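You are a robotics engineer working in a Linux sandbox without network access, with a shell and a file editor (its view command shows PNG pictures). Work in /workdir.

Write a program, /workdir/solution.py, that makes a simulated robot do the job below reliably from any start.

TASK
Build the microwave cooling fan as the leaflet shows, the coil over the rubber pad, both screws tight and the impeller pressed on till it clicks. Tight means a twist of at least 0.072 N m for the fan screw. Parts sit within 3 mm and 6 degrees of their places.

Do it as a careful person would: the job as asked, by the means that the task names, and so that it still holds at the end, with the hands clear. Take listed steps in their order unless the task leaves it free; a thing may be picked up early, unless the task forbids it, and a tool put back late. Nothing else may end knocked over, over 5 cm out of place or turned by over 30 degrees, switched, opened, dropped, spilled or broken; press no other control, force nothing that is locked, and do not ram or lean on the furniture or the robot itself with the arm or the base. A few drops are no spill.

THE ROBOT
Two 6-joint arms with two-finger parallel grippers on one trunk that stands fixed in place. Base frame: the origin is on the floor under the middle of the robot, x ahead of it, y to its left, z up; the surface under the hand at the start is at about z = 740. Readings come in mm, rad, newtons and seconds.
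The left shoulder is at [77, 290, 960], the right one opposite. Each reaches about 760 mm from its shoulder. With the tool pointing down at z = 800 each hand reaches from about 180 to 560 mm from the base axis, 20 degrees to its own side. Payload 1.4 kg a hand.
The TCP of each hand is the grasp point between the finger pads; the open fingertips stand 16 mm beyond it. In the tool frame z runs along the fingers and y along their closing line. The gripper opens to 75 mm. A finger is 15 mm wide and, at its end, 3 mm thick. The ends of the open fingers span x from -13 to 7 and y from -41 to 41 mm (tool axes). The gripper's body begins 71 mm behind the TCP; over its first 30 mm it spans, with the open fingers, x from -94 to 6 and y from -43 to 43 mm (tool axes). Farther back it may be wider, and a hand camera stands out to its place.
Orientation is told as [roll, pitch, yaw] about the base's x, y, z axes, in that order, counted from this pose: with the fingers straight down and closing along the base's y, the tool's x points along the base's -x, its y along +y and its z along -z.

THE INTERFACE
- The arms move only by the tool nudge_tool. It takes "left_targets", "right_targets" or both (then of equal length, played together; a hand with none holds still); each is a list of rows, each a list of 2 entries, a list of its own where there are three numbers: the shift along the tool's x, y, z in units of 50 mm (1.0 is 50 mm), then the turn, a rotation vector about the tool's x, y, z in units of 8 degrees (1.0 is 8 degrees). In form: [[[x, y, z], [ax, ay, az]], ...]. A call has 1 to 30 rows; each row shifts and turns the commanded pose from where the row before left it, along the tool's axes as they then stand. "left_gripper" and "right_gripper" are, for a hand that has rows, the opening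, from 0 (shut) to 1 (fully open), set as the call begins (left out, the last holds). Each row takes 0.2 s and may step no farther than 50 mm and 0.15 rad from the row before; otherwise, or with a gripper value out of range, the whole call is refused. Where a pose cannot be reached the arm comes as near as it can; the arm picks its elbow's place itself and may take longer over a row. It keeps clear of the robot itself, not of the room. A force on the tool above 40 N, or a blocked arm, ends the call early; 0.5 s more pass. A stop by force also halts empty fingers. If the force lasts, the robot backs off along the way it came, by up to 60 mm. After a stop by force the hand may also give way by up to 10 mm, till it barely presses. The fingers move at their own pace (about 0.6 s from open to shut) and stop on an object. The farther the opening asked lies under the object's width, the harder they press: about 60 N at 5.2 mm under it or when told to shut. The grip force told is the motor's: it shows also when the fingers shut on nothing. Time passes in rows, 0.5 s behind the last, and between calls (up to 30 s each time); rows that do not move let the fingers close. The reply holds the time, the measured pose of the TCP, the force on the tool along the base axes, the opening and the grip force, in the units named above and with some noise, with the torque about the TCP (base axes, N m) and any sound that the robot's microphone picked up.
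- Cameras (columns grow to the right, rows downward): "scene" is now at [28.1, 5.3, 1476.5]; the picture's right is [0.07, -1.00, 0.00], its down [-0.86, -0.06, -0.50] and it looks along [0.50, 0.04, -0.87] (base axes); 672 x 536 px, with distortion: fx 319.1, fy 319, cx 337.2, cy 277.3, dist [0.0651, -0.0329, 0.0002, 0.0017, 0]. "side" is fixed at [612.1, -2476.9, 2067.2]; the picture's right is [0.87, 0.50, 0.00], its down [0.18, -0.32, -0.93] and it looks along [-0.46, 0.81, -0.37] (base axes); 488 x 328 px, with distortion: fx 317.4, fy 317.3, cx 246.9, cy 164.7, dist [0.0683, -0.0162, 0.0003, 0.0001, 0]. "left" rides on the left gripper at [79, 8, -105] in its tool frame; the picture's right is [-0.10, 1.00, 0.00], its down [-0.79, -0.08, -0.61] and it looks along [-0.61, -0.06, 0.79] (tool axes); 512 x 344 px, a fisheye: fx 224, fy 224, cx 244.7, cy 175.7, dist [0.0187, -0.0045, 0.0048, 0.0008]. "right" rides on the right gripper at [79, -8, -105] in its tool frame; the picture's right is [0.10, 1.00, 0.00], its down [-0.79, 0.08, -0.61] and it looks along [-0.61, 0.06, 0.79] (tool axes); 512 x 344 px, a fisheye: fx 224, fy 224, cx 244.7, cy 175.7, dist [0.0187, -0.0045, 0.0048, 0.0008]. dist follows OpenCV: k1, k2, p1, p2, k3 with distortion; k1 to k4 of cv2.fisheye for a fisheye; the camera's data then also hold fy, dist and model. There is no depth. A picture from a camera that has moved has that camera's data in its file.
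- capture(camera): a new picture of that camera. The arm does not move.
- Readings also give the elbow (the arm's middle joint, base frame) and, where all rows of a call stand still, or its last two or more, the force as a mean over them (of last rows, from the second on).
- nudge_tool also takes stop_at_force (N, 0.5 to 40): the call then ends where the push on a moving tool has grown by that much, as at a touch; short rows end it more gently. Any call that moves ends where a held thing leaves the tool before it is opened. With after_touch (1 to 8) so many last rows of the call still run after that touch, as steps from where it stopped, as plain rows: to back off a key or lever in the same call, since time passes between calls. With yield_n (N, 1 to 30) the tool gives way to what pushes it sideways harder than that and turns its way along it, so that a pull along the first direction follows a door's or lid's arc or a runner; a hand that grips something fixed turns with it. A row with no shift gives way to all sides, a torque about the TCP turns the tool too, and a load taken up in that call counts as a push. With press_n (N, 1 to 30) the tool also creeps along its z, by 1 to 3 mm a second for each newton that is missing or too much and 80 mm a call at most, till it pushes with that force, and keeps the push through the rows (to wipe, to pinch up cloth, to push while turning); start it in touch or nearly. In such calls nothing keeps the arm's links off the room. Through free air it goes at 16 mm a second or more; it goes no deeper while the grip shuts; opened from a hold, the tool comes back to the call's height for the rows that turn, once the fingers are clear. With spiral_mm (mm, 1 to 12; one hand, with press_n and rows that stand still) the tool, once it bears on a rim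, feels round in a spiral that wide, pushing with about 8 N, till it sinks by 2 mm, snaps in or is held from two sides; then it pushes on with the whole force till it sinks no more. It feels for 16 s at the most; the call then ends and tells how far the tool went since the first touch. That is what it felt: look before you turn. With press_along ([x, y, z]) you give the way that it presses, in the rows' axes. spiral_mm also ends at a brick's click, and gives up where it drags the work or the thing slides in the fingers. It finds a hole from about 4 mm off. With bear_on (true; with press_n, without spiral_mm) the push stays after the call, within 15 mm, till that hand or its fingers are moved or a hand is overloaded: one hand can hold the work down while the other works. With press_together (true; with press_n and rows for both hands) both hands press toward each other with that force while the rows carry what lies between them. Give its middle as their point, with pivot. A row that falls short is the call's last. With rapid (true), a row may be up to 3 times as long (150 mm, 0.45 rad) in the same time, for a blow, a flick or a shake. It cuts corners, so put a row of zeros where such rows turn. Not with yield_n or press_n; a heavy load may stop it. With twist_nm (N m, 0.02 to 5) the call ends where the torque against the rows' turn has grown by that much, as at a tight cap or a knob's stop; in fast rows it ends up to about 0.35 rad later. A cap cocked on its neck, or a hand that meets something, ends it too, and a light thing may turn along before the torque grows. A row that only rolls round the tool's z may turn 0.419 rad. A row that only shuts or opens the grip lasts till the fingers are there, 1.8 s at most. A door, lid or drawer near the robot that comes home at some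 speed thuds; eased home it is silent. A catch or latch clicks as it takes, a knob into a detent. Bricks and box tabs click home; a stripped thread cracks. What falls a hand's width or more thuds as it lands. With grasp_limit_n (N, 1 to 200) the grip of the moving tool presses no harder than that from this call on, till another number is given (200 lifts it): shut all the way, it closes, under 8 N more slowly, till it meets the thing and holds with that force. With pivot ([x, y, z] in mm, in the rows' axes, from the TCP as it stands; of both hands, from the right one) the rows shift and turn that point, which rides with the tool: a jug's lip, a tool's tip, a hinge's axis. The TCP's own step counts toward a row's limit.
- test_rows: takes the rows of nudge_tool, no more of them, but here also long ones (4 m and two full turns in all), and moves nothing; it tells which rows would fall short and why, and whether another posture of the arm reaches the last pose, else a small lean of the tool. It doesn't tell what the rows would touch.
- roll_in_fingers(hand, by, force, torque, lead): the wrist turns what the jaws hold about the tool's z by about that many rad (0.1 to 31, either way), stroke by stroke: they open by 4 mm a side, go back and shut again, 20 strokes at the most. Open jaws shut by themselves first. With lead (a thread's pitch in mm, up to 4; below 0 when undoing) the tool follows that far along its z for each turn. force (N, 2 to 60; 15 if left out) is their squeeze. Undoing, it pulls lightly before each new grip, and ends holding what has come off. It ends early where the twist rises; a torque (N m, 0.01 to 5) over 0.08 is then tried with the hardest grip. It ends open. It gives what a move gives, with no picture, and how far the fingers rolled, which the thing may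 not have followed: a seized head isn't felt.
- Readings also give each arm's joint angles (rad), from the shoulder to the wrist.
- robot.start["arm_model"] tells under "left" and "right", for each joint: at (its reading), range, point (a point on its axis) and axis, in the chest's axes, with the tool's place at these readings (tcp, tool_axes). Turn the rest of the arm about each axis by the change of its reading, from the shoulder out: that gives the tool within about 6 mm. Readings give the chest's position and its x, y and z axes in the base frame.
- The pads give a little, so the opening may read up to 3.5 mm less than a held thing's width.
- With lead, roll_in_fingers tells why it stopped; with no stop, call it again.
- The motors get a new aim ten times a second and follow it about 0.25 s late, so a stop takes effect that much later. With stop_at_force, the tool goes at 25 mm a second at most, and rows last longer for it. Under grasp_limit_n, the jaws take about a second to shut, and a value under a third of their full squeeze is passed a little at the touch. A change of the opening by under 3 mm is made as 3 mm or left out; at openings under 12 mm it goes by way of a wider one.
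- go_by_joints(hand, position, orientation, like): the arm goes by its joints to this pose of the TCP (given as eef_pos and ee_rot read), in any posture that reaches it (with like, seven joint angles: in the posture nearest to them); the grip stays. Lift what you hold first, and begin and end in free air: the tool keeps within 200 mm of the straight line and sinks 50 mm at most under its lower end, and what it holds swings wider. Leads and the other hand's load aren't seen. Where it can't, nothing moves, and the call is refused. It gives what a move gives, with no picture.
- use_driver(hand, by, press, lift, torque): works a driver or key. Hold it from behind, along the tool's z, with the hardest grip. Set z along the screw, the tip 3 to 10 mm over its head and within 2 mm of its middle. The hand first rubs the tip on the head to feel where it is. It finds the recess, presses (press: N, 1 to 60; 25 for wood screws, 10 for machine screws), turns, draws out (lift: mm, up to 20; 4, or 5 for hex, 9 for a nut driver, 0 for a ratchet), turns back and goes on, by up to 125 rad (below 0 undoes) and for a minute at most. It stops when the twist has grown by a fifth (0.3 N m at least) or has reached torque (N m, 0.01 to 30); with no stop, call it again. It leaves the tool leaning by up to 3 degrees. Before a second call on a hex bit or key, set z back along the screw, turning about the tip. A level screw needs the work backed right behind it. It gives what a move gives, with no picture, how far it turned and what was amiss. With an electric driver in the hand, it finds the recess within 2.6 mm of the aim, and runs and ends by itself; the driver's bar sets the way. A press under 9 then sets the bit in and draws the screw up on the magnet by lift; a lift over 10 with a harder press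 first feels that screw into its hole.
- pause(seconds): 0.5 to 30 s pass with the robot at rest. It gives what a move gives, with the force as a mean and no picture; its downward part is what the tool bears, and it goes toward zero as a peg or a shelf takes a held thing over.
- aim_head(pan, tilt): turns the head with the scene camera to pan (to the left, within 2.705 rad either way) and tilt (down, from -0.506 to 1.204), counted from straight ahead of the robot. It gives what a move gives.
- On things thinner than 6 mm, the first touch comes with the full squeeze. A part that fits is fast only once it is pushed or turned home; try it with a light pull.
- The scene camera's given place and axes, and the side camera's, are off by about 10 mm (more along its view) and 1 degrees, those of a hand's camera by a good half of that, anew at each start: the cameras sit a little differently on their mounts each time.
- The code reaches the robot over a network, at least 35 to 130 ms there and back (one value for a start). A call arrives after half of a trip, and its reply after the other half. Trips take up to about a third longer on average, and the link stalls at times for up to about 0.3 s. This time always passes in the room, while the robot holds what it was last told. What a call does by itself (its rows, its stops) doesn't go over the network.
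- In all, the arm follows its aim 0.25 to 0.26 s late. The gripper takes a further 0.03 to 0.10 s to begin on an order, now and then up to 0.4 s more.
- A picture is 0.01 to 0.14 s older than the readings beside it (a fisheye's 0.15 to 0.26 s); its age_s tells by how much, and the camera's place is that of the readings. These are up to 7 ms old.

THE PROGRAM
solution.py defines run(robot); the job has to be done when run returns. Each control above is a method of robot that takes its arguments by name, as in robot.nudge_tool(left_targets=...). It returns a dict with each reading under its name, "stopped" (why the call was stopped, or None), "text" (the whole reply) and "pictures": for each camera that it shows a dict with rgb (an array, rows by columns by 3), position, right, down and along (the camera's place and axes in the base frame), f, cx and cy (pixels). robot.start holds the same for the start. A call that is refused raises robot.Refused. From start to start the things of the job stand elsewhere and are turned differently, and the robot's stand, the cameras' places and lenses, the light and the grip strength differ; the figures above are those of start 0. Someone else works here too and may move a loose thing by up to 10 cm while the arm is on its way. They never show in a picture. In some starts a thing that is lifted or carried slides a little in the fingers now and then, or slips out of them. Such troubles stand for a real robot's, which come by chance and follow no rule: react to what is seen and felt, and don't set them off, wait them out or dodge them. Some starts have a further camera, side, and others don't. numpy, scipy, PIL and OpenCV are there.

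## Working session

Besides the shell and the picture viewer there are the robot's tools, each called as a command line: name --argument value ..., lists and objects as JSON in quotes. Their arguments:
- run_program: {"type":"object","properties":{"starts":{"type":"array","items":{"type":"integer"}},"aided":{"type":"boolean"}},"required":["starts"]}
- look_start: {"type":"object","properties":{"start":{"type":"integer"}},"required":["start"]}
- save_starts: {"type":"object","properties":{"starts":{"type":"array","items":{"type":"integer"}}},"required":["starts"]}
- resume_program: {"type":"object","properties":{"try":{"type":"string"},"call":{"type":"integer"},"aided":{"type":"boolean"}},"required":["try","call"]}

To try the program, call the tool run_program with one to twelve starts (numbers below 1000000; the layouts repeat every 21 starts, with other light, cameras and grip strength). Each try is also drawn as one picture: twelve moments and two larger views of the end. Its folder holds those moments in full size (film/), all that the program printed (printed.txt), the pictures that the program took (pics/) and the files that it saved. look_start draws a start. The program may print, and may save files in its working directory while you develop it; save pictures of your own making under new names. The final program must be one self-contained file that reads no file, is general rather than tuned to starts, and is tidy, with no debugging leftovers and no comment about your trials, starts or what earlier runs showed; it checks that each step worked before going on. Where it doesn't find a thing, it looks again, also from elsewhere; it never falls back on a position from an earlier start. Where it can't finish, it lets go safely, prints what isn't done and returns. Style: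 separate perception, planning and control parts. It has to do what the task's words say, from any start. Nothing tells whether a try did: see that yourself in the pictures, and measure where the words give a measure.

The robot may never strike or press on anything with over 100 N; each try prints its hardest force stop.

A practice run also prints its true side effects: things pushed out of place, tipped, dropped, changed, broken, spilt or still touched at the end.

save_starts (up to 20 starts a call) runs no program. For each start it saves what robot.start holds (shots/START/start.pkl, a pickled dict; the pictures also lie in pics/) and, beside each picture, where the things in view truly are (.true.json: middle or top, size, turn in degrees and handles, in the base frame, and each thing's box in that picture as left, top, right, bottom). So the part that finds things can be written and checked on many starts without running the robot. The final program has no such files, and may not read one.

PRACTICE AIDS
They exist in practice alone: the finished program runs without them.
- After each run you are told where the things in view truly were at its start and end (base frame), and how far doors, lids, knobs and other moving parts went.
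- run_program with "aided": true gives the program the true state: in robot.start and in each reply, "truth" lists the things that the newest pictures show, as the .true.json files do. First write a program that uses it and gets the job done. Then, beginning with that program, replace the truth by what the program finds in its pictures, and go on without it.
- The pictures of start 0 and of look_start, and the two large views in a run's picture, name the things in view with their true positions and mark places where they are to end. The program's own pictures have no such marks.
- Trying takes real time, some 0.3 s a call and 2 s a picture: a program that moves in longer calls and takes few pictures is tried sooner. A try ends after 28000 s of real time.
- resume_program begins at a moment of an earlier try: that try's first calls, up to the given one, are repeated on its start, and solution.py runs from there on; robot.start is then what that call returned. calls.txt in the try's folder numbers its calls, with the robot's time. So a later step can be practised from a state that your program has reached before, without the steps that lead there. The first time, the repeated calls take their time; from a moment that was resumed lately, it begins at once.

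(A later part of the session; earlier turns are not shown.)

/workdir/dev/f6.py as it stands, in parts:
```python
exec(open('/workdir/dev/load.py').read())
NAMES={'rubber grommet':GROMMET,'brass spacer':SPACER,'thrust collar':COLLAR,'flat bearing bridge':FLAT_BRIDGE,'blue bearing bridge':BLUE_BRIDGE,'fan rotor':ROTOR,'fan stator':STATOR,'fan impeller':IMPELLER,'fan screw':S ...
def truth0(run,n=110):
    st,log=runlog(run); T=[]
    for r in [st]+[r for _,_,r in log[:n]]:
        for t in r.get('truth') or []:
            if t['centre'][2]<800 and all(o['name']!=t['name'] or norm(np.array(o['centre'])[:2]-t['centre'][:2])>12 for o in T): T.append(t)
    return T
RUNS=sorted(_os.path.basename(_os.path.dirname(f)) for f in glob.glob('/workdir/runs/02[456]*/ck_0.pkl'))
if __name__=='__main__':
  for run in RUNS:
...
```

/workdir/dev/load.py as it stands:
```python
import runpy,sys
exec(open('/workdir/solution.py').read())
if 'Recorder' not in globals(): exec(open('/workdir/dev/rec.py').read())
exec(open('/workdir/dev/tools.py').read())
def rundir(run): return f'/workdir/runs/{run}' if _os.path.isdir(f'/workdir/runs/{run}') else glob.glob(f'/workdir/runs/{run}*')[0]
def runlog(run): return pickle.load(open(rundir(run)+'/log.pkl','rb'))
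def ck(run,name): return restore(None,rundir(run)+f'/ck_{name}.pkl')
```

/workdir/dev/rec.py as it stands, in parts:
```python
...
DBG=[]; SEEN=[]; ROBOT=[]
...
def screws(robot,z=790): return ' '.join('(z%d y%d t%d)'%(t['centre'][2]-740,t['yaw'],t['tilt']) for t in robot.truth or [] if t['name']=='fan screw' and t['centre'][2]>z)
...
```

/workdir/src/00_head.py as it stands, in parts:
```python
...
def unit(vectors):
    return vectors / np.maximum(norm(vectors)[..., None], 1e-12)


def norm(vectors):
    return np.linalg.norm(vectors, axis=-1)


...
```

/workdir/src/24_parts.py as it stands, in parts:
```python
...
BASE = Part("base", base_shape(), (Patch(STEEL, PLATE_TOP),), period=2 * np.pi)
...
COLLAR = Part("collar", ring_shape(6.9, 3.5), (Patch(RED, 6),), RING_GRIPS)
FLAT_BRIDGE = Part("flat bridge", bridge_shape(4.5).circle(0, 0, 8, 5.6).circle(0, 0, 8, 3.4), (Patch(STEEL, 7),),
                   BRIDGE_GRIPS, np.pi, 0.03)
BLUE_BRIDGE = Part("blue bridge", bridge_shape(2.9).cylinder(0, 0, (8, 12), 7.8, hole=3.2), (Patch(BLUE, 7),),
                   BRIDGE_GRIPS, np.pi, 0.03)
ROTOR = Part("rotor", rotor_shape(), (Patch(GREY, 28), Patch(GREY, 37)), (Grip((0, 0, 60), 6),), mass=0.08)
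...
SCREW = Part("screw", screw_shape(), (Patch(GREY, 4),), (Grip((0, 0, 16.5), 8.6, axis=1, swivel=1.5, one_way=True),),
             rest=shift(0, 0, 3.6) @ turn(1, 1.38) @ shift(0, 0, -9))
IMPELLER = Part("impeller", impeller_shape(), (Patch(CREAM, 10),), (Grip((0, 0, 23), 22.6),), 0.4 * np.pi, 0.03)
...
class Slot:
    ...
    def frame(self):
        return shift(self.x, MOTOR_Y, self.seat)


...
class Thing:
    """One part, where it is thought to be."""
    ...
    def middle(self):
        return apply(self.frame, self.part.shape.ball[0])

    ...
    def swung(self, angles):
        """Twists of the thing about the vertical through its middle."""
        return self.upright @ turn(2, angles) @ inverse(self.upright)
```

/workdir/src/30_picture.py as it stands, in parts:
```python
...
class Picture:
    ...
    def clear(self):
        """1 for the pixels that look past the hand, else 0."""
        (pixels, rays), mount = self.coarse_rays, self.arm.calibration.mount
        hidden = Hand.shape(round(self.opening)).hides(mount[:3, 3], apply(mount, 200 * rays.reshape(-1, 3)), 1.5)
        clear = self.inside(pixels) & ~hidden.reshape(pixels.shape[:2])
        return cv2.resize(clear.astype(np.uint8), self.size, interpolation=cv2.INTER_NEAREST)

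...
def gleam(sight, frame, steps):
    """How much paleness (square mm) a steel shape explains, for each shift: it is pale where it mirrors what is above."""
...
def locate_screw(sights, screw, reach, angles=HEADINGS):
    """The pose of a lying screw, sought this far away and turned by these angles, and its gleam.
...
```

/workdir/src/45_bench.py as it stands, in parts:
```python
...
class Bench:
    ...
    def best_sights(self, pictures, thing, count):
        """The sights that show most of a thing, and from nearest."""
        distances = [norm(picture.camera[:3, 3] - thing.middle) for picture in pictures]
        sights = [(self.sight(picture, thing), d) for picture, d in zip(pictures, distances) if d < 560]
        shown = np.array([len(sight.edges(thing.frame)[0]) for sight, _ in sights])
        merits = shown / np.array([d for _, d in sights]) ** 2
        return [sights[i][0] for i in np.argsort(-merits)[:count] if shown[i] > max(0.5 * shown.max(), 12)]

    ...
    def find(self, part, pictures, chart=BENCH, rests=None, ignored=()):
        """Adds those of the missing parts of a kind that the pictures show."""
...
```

```bash
cd /workdir; cat > dev/f7.py <<'E'
exec(open('/workdir/dev/f6.py').read().split("if __name__")[0])
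def ring(sights,frame,radius):
    s=Thing(SCREW,frame); out=[]
    for a in np.arange(0,2*np.pi,np.pi/12):
        f=frame@s.swung(a); out.append(np.mean([gleam(sight,f,(radius*unit(f[:3,2]*(1,1,0)))[None]) for sight in sights]))
    return max(out)
rows=[]
for run in RUNS:
    c=ck(run,'0'); T=truth0(run,60); b=c.bench
    # align truth by the found small parts
    P=[(th.middle[:2],min((np.array(t['centre'][:2]) for t in T if NAMES.get(t['name']) is th.part),key=lambda p:norm(p-th.middle[:2]))) for th in b.things if th.part in (BASE,ROTOR,BLUE_BRIDGE,FLAT_BRIDGE,IMPELLER,COLLAR)]
    A=cv2.estimateAffinePartial2D(np.array([p for _,p in P]),np.array([p for p,_ in P]),method=cv2.LMEDS)[0]
    S=[A@np.r_[t['centre'][:2],1] for t in T if t['name']=='fan screw']; D=[A@np.r_[t['centre'][:2],1] for t in T if 'driver' in t['name']][0]
    b.loose=[t for t in b.loose if t.part is not SCREW]; DBG.clear(); b.find(SCREW,c.pictures); got=[t for t in b.loose if t.part is SCREW]; b.loose=[t for t in b.loose if t.part is not SCREW]
    print(run,'missing',[s.round() for s in S if all(norm(th.middle[:2]-s)>12 for _,_,_,th in DBG)])
    for _,score,q,th in DBG:
        d=min(norm(th.middle[:2]-s) for s in S); sights=b.best_sights(c.pictures,th,4)
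        sh=sorted(locate_screw([s],th,5)[1] for s in sights)
        r=(run,d<12,score,q,0.5*score+q,sh,ring(sights,th.frame,17),ring(sights,th.frame,24),norm(th.middle[:2]-D),th in got,locate_screw(sights,th,1)[1]); rows.append(r)
        if d<12 or r[4]>0.4: print('   ','TRUE ' if d<12 else 'false','*' if th in got else ' ',th.middle[:2].round(),'score %.2f q %.2f merit %.2f'%r[2:5],np.round(sh),'ring %.0f %.0f drv %.0f'%r[6:9],'joint %.0f'%r[10])
pickle.dump(rows,open('/workdir/screws.pkl','wb'))
E
timeout 570 python dev/f7.py 2>&1 | cut -c1-140
```

```text
  return _methods._mean(a, axis=axis, dtype=dtype,
numpy/_core/_methods.py:144: RuntimeWarning: 
  ret = ret.dtype.type(ret / rcount)
024_start210 missing []
    TRUE  * [ 547. -200.] score 0.72 q 0.38 merit 0.74 [23. 23. 31. 38.] ring -32 -37 drv 256 joint 26
    TRUE  * [674. -51.] score 0.55 q 0.38 merit 0.66 [ 1.  9. 14. 19.] ring -40 -40 drv 428 joint -2
    false   [ 572. -475.] score 0.44 q 0.38 merit 0.60 [-53. -15.  -5.] ring -12 -3 drv 43 joint -14
    false   [ 603. -483.] score 0.43 q 0.36 merit 0.58 [-17. -12.  -6.  -6.] ring -18 -16 drv 74 joint -16
    false   [ 608. -485.] score 0.39 q 0.30 merit 0.50 [-15. -12.  -6.  -6.] ring -20 -21 drv 80 joint -15
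    TRUE    [ 542. -199.] score 0.35 q 0.38 merit 0.56 [11. 23. 24. 38.] ring -41 -42 drv 257 joint 11
024_start211 missing []
    TRUE  * [ 369. -131.] score 0.52 q 0.38 merit 0.64 [-3.  6. 19. 19.] ring -41 -48 drv 276 joint 5
    TRUE  * [ 431. -191.] score 0.50 q 0.38 merit 0.63 [-2.  1. 10. 24.] ring -39 -32 drv 196 joint -3
    false   [ 560. -339.] score 0.42 q 0.20 merit 0.41 [-82. -17.  11.  19.] ring -9 -10 drv 71 joint 3
    false   [648. 226.] score 0.38 q 0.38 merit 0.57 [28. 47. 60. 63.] ring -3 -5 drv 619 joint 54
    false   [ 514. -363.] score 0.37 q 0.27 merit 0.45 [-168.  -89.  -76.   17.] ring -1 11 drv 20 joint -33
024_start213 missing []
    TRUE  * [599. -87.] score 0.59 q 0.38 merit 0.68 [15. 16. 28. 33.] ring -46 -40 drv 356 joint 14
    TRUE  * [ 329. -121.] score 0.49 q 0.38 merit 0.63 [ 6.  9. 15. 28.] ring -54 -54 drv 293 joint -2
    false   [701. 226.] score 0.35 q 0.38 merit 0.56 [13. 39. 46. 50.] ring -9 -9 drv 682 joint 35
024_start215 missing []
    TRUE  * [313.  78.] score 0.54 q 0.38 merit 0.65 [ 0. 12. 15. 17.] ring -52 -49 drv 393 joint 8
    TRUE  * [219. -86.] score 0.51 q 0.34 merit 0.60 [15. 16. 17. 20.] ring -43 -46 drv 236 joint 4
    false   [ 327. -371.] score 0.50 q 0.15 merit 0.40 [-118.  -90.  -16.  -13.] ring -4 -12 drv 72 joint 8
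    false   [ 306. -342.] score 0.48 q 0.32 merit 0.56 [-133. -101.  -70.   14.] ring 19 11 drv 37 joint -42
024_start218 missing []
    TRUE  * [639.  99.] score 0.56 q 0.38 merit 0.66 [ 4.  4.  8. 25.] ring -41 -42 drv 385 joint 1
    TRUE  * [414. -49.] score 0.51 q 0.38 merit 0.64 [-14.  13.  23.  24.] ring -54 -47 drv 222 joint 1
    false   [802. 333.] score 0.34 q 0.38 merit 0.55 [-7. 42. 47.] ring 3 -7 drv 666 joint 18
    false   [727. -61.] score 0.34 q 0.38 merit 0.55 [ 5. 10. 11. 34.] ring -1 -10 drv 307 joint 11
024_start219 missing []
    TRUE  * [638. -35.] score 0.59 q 0.38 merit 0.68 [10. 14. 16. 29.] ring -30 -42 drv 276 joint 11
    TRUE  * [584.  67.] score 0.55 q 0.38 merit 0.66 [-1.  9. 12. 18.] ring -36 -36 drv 367 joint -4
    false   [ 613. -270.] score 0.46 q 0.18 merit 0.41 [-79. -20. -18.  -3.] ring -12 -13 drv 61 joint -11
    false   [ 628. -262.] score 0.40 q 0.35 merit 0.55 [-24.  -8.  -7.   6.] ring -25 -27 drv 79 joint -23
    false   [ 576. -289.] score 0.40 q 0.30 merit 0.50 [-40. -39.  -5.] ring 21 27 drv 20 joint -78
024_start220 missing []
    TRUE  * [ 321. -105.] score 0.70 q 0.38 merit 0.73 [ 5.  8. 33. 43.] ring -45 -41 drv 334 joint 16
    TRUE  * [545.  88.] score 0.58 q 0.38 merit 0.67 [ 9. 12. 23. 28.] ring -42 -36 drv 494 joint 17
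    false   [ 530. -406.] score 0.51 q 0.16 merit 0.41 [-73. -18. -17. -15.] ring -2 -1 drv 55 joint -1
024_start226 missing []
    TRUE  * [337.  -8.] score 0.54 q 0.38 merit 0.65 [10. 12. 18. 24.] ring -36 -32 drv 336 joint 6
    TRUE  * [513. 131.] score 0.48 q 0.38 merit 0.62 [4. 5. 7. 7.] ring -52 -53 drv 482 joint 1
    false   [ 666. -277.] score 0.35 q 0.38 merit 0.56 [24. 27. 29. 32.] ring -23 -29 drv 271 joint 27
    false   [674. 125.] score 0.35 q 0.38 merit 0.55 [22. 31. 41. 46.] ring -9 -7 drv 537 joint 31
Traceback (most recent call last):
  File "/workdir/dev/f7.py", line 19, in <module>
    r=(run,d<12,score,q,0.5*score+q,sh,ring(sights,th.frame,17),ring(sights,th.frame,24),norm(th.middle[:2]-D),th in got,locate_screw(sights
                                                                                                                         ~~~~~~~~~~~~^^^^^^^
  File "<string>", line 930, in locate_screw
  File "<string>", line 921, in locate_steel
ValueError: not enough values to unpack (expected 2, got 1)
```

```bash
cd /workdir; wc -l src/*.py; cat build.sh; cat src/00_head.py src/10_kin.py src/40_calib.py
```

```text
   161 src/00_head.py
   103 src/10_kin.py
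   131 src/20_shapes.py
    69 src/22_hand.py
   216 src/24_parts.py
   253 src/30_picture.py
   141 src/35_map.py
   108 src/40_calib.py
   297 src/45_bench.py
   382 src/50_plan.py
    69 src/55_swing.py
   319 src/60_arm.py
   128 src/70_scout.py
   230 src/80_handle.py
   157 src/85_screw.py
   140 src/90_job.py
  2904 total
#!/bin/bash
# build.sh [dev files...]: concatenates the sources
rm -rf claims; mkdir claims
cat src/*.py "$@" > solution.py; python -c "import solution"
"""Builds the microwave cooling fan from the parts scattered on the bench.

Lengths are in mm and angles in rad. A pose is a 4x4 matrix.
"""
import contextlib
import copy
import itertools
from dataclasses import astuple, dataclass, field, replace
from functools import cached_property, lru_cache

import cv2
import numpy as np
from scipy.optimize import least_squares
from scipy.spatial import ConvexHull
from scipy.spatial.transform import Rotation

cv2.setNumThreads(1)

TABLE_Z = 740.0
SIDES = ("left", "right")
UP = np.array([0.0, 0.0, 1.0])
HEADINGS = np.arange(24) * np.pi / 12


class Failed(Exception):
    """A step did not work; the message says what was seen or felt."""


class Slipped(Failed):
    """What the fingers held has left them."""


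class Stopped(Failed):
    """An arm has been stopped on its way."""


class Gone(Failed):
    """A thing is not where it was last seen."""

    def __init__(self, thing):
        super().__init__(f"the {thing.part.name} is not where it was")
        self.thing = thing


# ======================================================================
# Geometry
# ======================================================================

def pose(rotation=None, position=None):
    out = np.eye(4)
    if rotation is not None:
        out[:3, :3] = rotation
    if position is not None:
        out[:3, 3] = position
    return out


def shift(x, y, z):
    return pose(position=(x, y, z))


def moved(frame, step):
    """The frame shifted by a step given in the axes of its parent."""
    return pose(position=step) @ frame


def inverse(frame):
    return np.linalg.inv(frame)


def apply(frame, points):
    """Points given in a frame, or in each of several frames, in the parent's axes."""
    points = np.asarray(points, float)
    origin = frame[..., None, :3, 3] if frame.ndim > 2 and points.ndim > 1 else frame[..., :3, 3]
    return points @ frame[..., :3, :3].swapaxes(-1, -2) + origin


def rotation(vector):
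    return cv2.Rodrigues(np.asarray(vector, float))[0]


def rotation_vector(matrix):
    return Rotation.from_matrix(matrix).as_rotvec()


def from_twist(twist):
    return pose(rotation(twist[3:]), twist[:3])


def to_twist(frame):
    return np.r_[frame[:3, 3], rotation_vector(frame[:3, :3])]


def turn(axis, angle):
    """Poses turned about the x, y or z axis (0, 1, 2), one for each angle."""
    angle = np.asarray(angle, float)
    i, j = (axis + 1) % 3, (axis + 2) % 3
    out = np.tile(np.eye(4), angle.shape + (1, 1))
    out[..., i, i] = out[..., j, j] = np.cos(angle)
    out[..., j, i] = np.sin(angle)
    out[..., i, j] = -np.sin(angle)
    return out


def planar(x, y, yaw=0.0, z=TABLE_Z):
    return shift(x, y, z) @ turn(2, yaw)


def heading(frame):
    return np.arctan2(frame[1, 0], frame[0, 0])


def lean(frame):
    return np.arccos(np.clip(frame[2, 2], -1, 1))


def unit(vectors):
    return vectors / np.maximum(norm(vectors)[..., None], 1e-12)


def norm(vectors):
    return np.linalg.norm(vectors, axis=-1)


def wrap(angle, period=2 * np.pi):
    return (angle + period / 2) % period - period / 2


def blend(start, end, share):
    turned = rotation_vector(start[:3, :3].T @ end[:3, :3])
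    return pose(start[:3, :3] @ rotation(turned * share),
                start[:3, 3] + share * (end[:3, 3] - start[:3, 3]))


def along_ray(frame, eye, rise, point=(0, 0, 0)):
    """The frame moved along the line of sight from the eye to one of its points, so that it rises by this much."""
    way = apply(frame, point) - eye
    return moved(frame, way * rise / way[2])


def spread(shifts, turns, about=np.eye(4)):
    """The covariance of a twist, from standard deviations along and about the axes of a frame in the thing."""
    axes, point = about[:3, :3], about[:3, 3]
    carry = np.block([[axes, np.cross(point, axes.T).T], [np.zeros((3, 3)), axes]])
    return carry @ np.diag(np.r_[np.broadcast_to(shifts, 3), np.broadcast_to(turns, 3)] ** 2) @ carry.T


def lattice(spacing, *extents):
    """All points of a grid that reaches this far either way along each axis."""
    axes = [np.arange(-(e // spacing), e // spacing + 1) * spacing for e in extents]
    return np.stack(np.meshgrid(*axes, indexing="ij"), -1).reshape(-1, len(extents)).astype(float)


TOOL_DOWN = pose(np.diag([-1.0, 1.0, -1.0]))


def tool_pose(position, yaw=0.0, pitch=0.0):
    """A tool pointing down. Yaw 0 has the camera on the -x side; a negative pitch lowers it."""
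    return shift(*position) @ turn(2, yaw) @ turn(1, pitch) @ TOOL_DOWN


# ======================================================================
# Kinematics
# ======================================================================

class Kinematics:
    """One arm. The left arm's angles are mirrored so that both arms share the formulas."""

    SHOULDER = 20.0
    UPPER = 264.0
    FORE = np.array([245.0, 60.0])
    WRIST = 74.0
    HAND = np.array([44.0, 0.0, 166.3])
    REAL_JOINTS = [0, 1, 3, 4, 5, 6]

    def __init__(self, side, start):
        self.sign = np.array([-1, 1, 1, 1, -1, -1] if side == "left" else [1] * 6)
        self.root = np.array([60.0, 300.0 if side == "left" else -300.0, 960.0])
        limits = np.array(start["arm_model"][side]["range"])[self.REAL_JOINTS]
        self.mirror_at = np.array([0, 0, 0, 0, np.pi if side == "left" else 0, 0])
        self.limits = np.sort(self.own_angles(limits.T).T, axis=1)

    def own_angles(self, angles):
        return self.mirror_at + self.sign * angles

    def frames(self, q):
        """The frame after each joint, and the tool's."""
        q = np.moveaxis(np.asarray(q, float), -1, 0)
        right_angle = np.pi / 2
        out = [shift(*self.root) @ turn(2, q[0])]
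        out.append(out[-1] @ shift(self.SHOULDER, 0, 0) @ turn(1, q[1]))
        out.append(out[-1] @ shift(0, 0, self.UPPER) @ turn(1, q[2] - right_angle))
        out.append(out[-1] @ shift(self.FORE[0], 0, self.FORE[1]) @ turn(1, q[3] - right_angle))
        out.append(out[-1] @ shift(0, 0, -self.WRIST) @ turn(0, right_angle - q[4]))
        out.append(out[-1] @ turn(2, -q[5]))
        out.append(out[-1] @ TOOL_DOWN @ shift(*self.HAND))
        return out

    def forward(self, q):
        return self.frames(q)[-1]

    def jacobian(self, q, point=None):
        """How a point of the hand (rows 0 to 2) and the hand's turn (3 to 5) follow each joint."""
        frames = self.frames(q)
        point = frames[-1][..., :3, 3] if point is None else point
        axes = np.stack([sign * frame[..., :3, column] for frame, column, sign
                         in zip(frames, (2, 1, 1, 1, 0, 2), (1, 1, 1, 1, -1, -1))], -2)
        arms = np.stack([point - frame[..., :3, 3] for frame in frames[:6]], -2)
        return np.swapaxes(np.concatenate([np.cross(axes, arms), axes], -1), -1, -2)

    def solve(self, tools):
        """The joint angles for tool poses; the elbow is straight where they are out of reach."""
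        axes = tools[..., :3, :3]
        wrist = tools[..., :3, 3] - axes @ self.HAND - self.root
        swing = np.arctan2(wrist[..., 1], wrist[..., 0])
        local = turn(2, -swing)[..., :3, :3] @ axes @ TOOL_DOWN[:3, :3]
        pitch = np.arctan2(local[..., 0, 2], local[..., 2, 2])
        sideways = np.arcsin(np.clip(-local[..., 1, 2], -1, 1))
        roll = np.arctan2(local[..., 1, 0], local[..., 1, 1])
        out = np.hypot(wrist[..., 0], wrist[..., 1]) - self.SHOULDER + self.WRIST * np.sin(pitch)
        up = wrist[..., 2] + self.WRIST * np.cos(pitch)
        fore = norm(self.FORE)
        cosine = (out ** 2 + up ** 2 - self.UPPER ** 2 - fore ** 2) / (2 * self.UPPER * fore)
        bend = np.arccos(np.clip(cosine, -1, 1))
        shoulder = np.arctan2(out, up) - np.arctan2(fore * np.sin(bend), self.UPPER + fore * np.cos(bend))
        elbow = bend + np.arctan2(self.FORE[1], self.FORE[0])
        return np.stack([swing, shoulder, elbow, pitch - shoulder - elbow + np.pi, np.pi / 2 - sideways, -roll], -1)

    def within_limits(self, q):
        low, high = self.limits[:, 0] + 0.012, self.limits[:, 1] - 0.012
        low[2] = max(low[2], np.arctan2(self.FORE[1], self.FORE[0]) + 0.02)
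        return np.clip(q, low, high)

    def bend(self, q):
        """How far the elbow is from being straight."""
        return q[..., 2] - np.arctan2(self.FORE[1], self.FORE[0])

    def margin(self, q):
        """How far (rad) the joints stay inside their limits, the elbow from being straight and the hand from the trunk."""
        x, y, z = np.moveaxis(apply(self.forward(q), Hand.CORNERS), -1, 0)
        trunk = (x - np.where(np.abs(y) > 420, 50, np.where(z < 955, 152, 112))).min(-1) / 400
        return np.minimum.reduce([np.minimum(q - self.limits[:, 0], self.limits[:, 1] - q).min(-1), (self.bend(q) - 0.2) / 3, trunk])

    def refine(self, q, tool):
        """Joint angles that agree best with both the angle readings and the finer pose reading."""
        here = self.forward(q)
        error = np.r_[tool[:3, 3] - here[:3, 3], rotation_vector(tool[:3, :3] @ here[:3, :3].T)]
        jacobian = self.jacobian(q)
        noise = np.diag([0.1] * 3 + [0.0007] * 3) ** 2 / 0.001 ** 2
        return q + jacobian.T @ np.linalg.solve(jacobian @ jacobian.T + noise, error)

    def gravity_torques(self, q):
        """Rough torque (N m) of the arm's weight on each joint."""
        frames = self.frames(q)
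        at = [frame[..., :3, 3] for frame in frames]
        hand = (frames[6] @ np.array([-35.0, 0.0, -80.0, 1.0]))[..., :3]
        masses = ((1.47, (at[1] + at[2]) / 2, 2), (0.98, (at[2] + at[3]) / 2, 3),
                  (0.47, at[4], 4), (1.1, 0.35 * at[4] + 0.65 * hand, 6))
        torques = 0.0
        for mass, point, joints in masses:
            torques = torques - 9.81e-3 * mass * self.jacobian(q, point)[..., 2, :] * (np.arange(6) < joints)
        return torques



# ======================================================================
# Perception: calibration
# ======================================================================

class Calibration:
    """Where the hand and its camera truly are for given readings."""

    OFFSET, FLEX, HAND, ROOT = slice(0, 6), slice(6, 12), slice(12, 18), slice(18, 24)
    USUAL = np.r_[np.zeros(6), 0, 0.0006, 0.001, 0.010, 0.015, 0, np.zeros(12)]
    SPREAD = np.r_[0.03, 0.02, 0.02, 0.04, 0.03, 0.06, 1e-6, 4e-4, 4e-4, 0.004, 0.004, 1e-6,
                   0.8, 0.6, 0.6, 0.004, 0.007, 0.004, 1.0, 1.0, 3.0, 0.004, 0.007, 1e-6]
    JOINT_NOISE = 0.0013

    def __init__(self, kinematics, mount):
        self.kinematics, self.mount = kinematics, mount
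        self.values = self.USUAL.copy()
        self.table_tint = None

    def _trunk(self, values):
        return shift(*self.kinematics.root) @ from_twist(values[self.ROOT]) @ shift(*-self.kinematics.root)

    def tool(self, q, values=None, torques=None):
        v = self.values if values is None else values
        torques = self.kinematics.gravity_torques(q) if torques is None else torques
        flange = self.kinematics.forward(q + v[self.OFFSET] + v[self.FLEX] * torques)
        return self._trunk(v) @ flange @ from_twist(v[self.HAND])

    def joints(self, tools):
        """The readings that bring the hand to these poses, and their margins from the limits."""
        v = self.values
        q = self.kinematics.solve(inverse(self._trunk(v)) @ tools @ inverse(from_twist(v[self.HAND])))
        read = q - v[self.OFFSET] - v[self.FLEX] * self.kinematics.gravity_torques(q)
        return read, np.where(self.kinematics.bend(q) > 1e-6, self.kinematics.margin(read), -1.0)

    def lower(self, by):
        """Notes that the hand is this much lower than was thought."""
        self.values = self.values - by * np.eye(len(self.values))[self.ROOT][2]

    def find_mount(self, pictures):
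        """Places the camera on the hand by the outlines of the fingers."""
        sights = [Sight(p, Hand.shape(round(p.opening, 1)), self.mount) for p in pictures]
        steps = lattice(1.5, 16, 13, 20)
        best = steps[sum(scan(s, np.eye(4), steps) for s in sights).argmax()]
        fit = fit_pose(sights, shift(*best), spread(6, 0.006), expected=np.eye(4))
        if fit.quality < 0.5:
            raise Failed("the hand's camera does not show the fingers clearly")
        self.mount = inverse(fit.frame) @ self.mount

    def find_tint(self, pictures):
        """Takes the commonest tint on the bench for the table's, as this camera shows it."""
        tints = np.vstack([p.logarithms[2::4, 2::4, 1:][p.on_bench] for p in pictures])
        counts, *edges = np.histogram2d(*tints.T, bins=np.arange(-0.7, 0.7, 0.01))
        peak = np.unravel_index(cv2.GaussianBlur(counts, (0, 0), 1.2).argmax(), counts.shape)
        self.table_tint = edges[0][list(peak)] + 0.005


@dataclass
class Sighting:
    """A thing's pose in a camera's frame, and the covariance of that pose."""

    picture: Picture
    thing: Thing
    seen: np.ndarray
    covariance: np.ndarray


def calibrate(sightings):
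    """Fits the arms' errors, and the places of the sighted things on the table, to the sightings."""
    things = list(dict.fromkeys(s.thing for s in sightings))
    calibrations = list(dict.fromkeys(s.picture.arm.calibration for s in sightings))
    frames, count = np.array([thing.frame for thing in things]), 3 * len(things)

    def misfit_of(calibration):
        group = [s for s in sightings if s.picture.arm.calibration is calibration]
        index = [things.index(s.thing) for s in group]
        joints = np.array([s.picture.joints for s in group])
        torques = calibration.kinematics.gravity_torques(joints)
        seen = calibration.mount @ np.array([s.seen for s in group])
        jacobians = calibration.kinematics.jacobian(joints, frames[index, :3, 3]) * Calibration.JOINT_NOISE
        local = np.array([np.kron(np.eye(2), frame[:3, :3].T) for frame in frames[index]]) @ jacobians
        noise = np.array([s.covariance for s in group]) + local @ local.swapaxes(1, 2) + spread(0.3, 0.003)
        whiten = np.linalg.inv(np.linalg.cholesky(noise))

        def misfit(scaled, places):
            tools = calibration.tool(joints, Calibration.USUAL + scaled * Calibration.SPREAD, torques)
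            error = inverse(places[index]) @ tools @ seen
            return (whiten @ np.c_[error[:, :3, 3], rotation_vector(error[:, :3, :3])][..., None]).ravel()
        return misfit

    def places_of(x):
        steps = x[:count].reshape(-1, 3)
        places = turn(2, steps[:, 2] / 100) @ frames
        places[:, :3, 3] = frames[:, :3, 3] + steps * (1, 1, 0)
        return places

    def residuals(x):
        places = places_of(x)
        errors = np.concatenate([f(scaled, places) for f, scaled in zip(misfits, np.split(x[count:], len(misfits)))])
        return np.r_[errors / (1 + (errors / 2.5) ** 2) ** 0.3, x[:count] / 100, x[count:]]

    misfits = [misfit_of(calibration) for calibration in calibrations]
    start = np.r_[np.zeros(count), np.concatenate([(c.values - c.USUAL) / c.SPREAD for c in calibrations])]
    solution = least_squares(residuals, start, method="lm", max_nfev=10 * len(start), ftol=1e-3).x
    for calibration, scaled in zip(calibrations, np.split(solution[count:], len(calibrations))):
        calibration.values = Calibration.USUAL + scaled * Calibration.SPREAD
    for thing, place in zip(things, places_of(solution)):
        thing.frame = place
```

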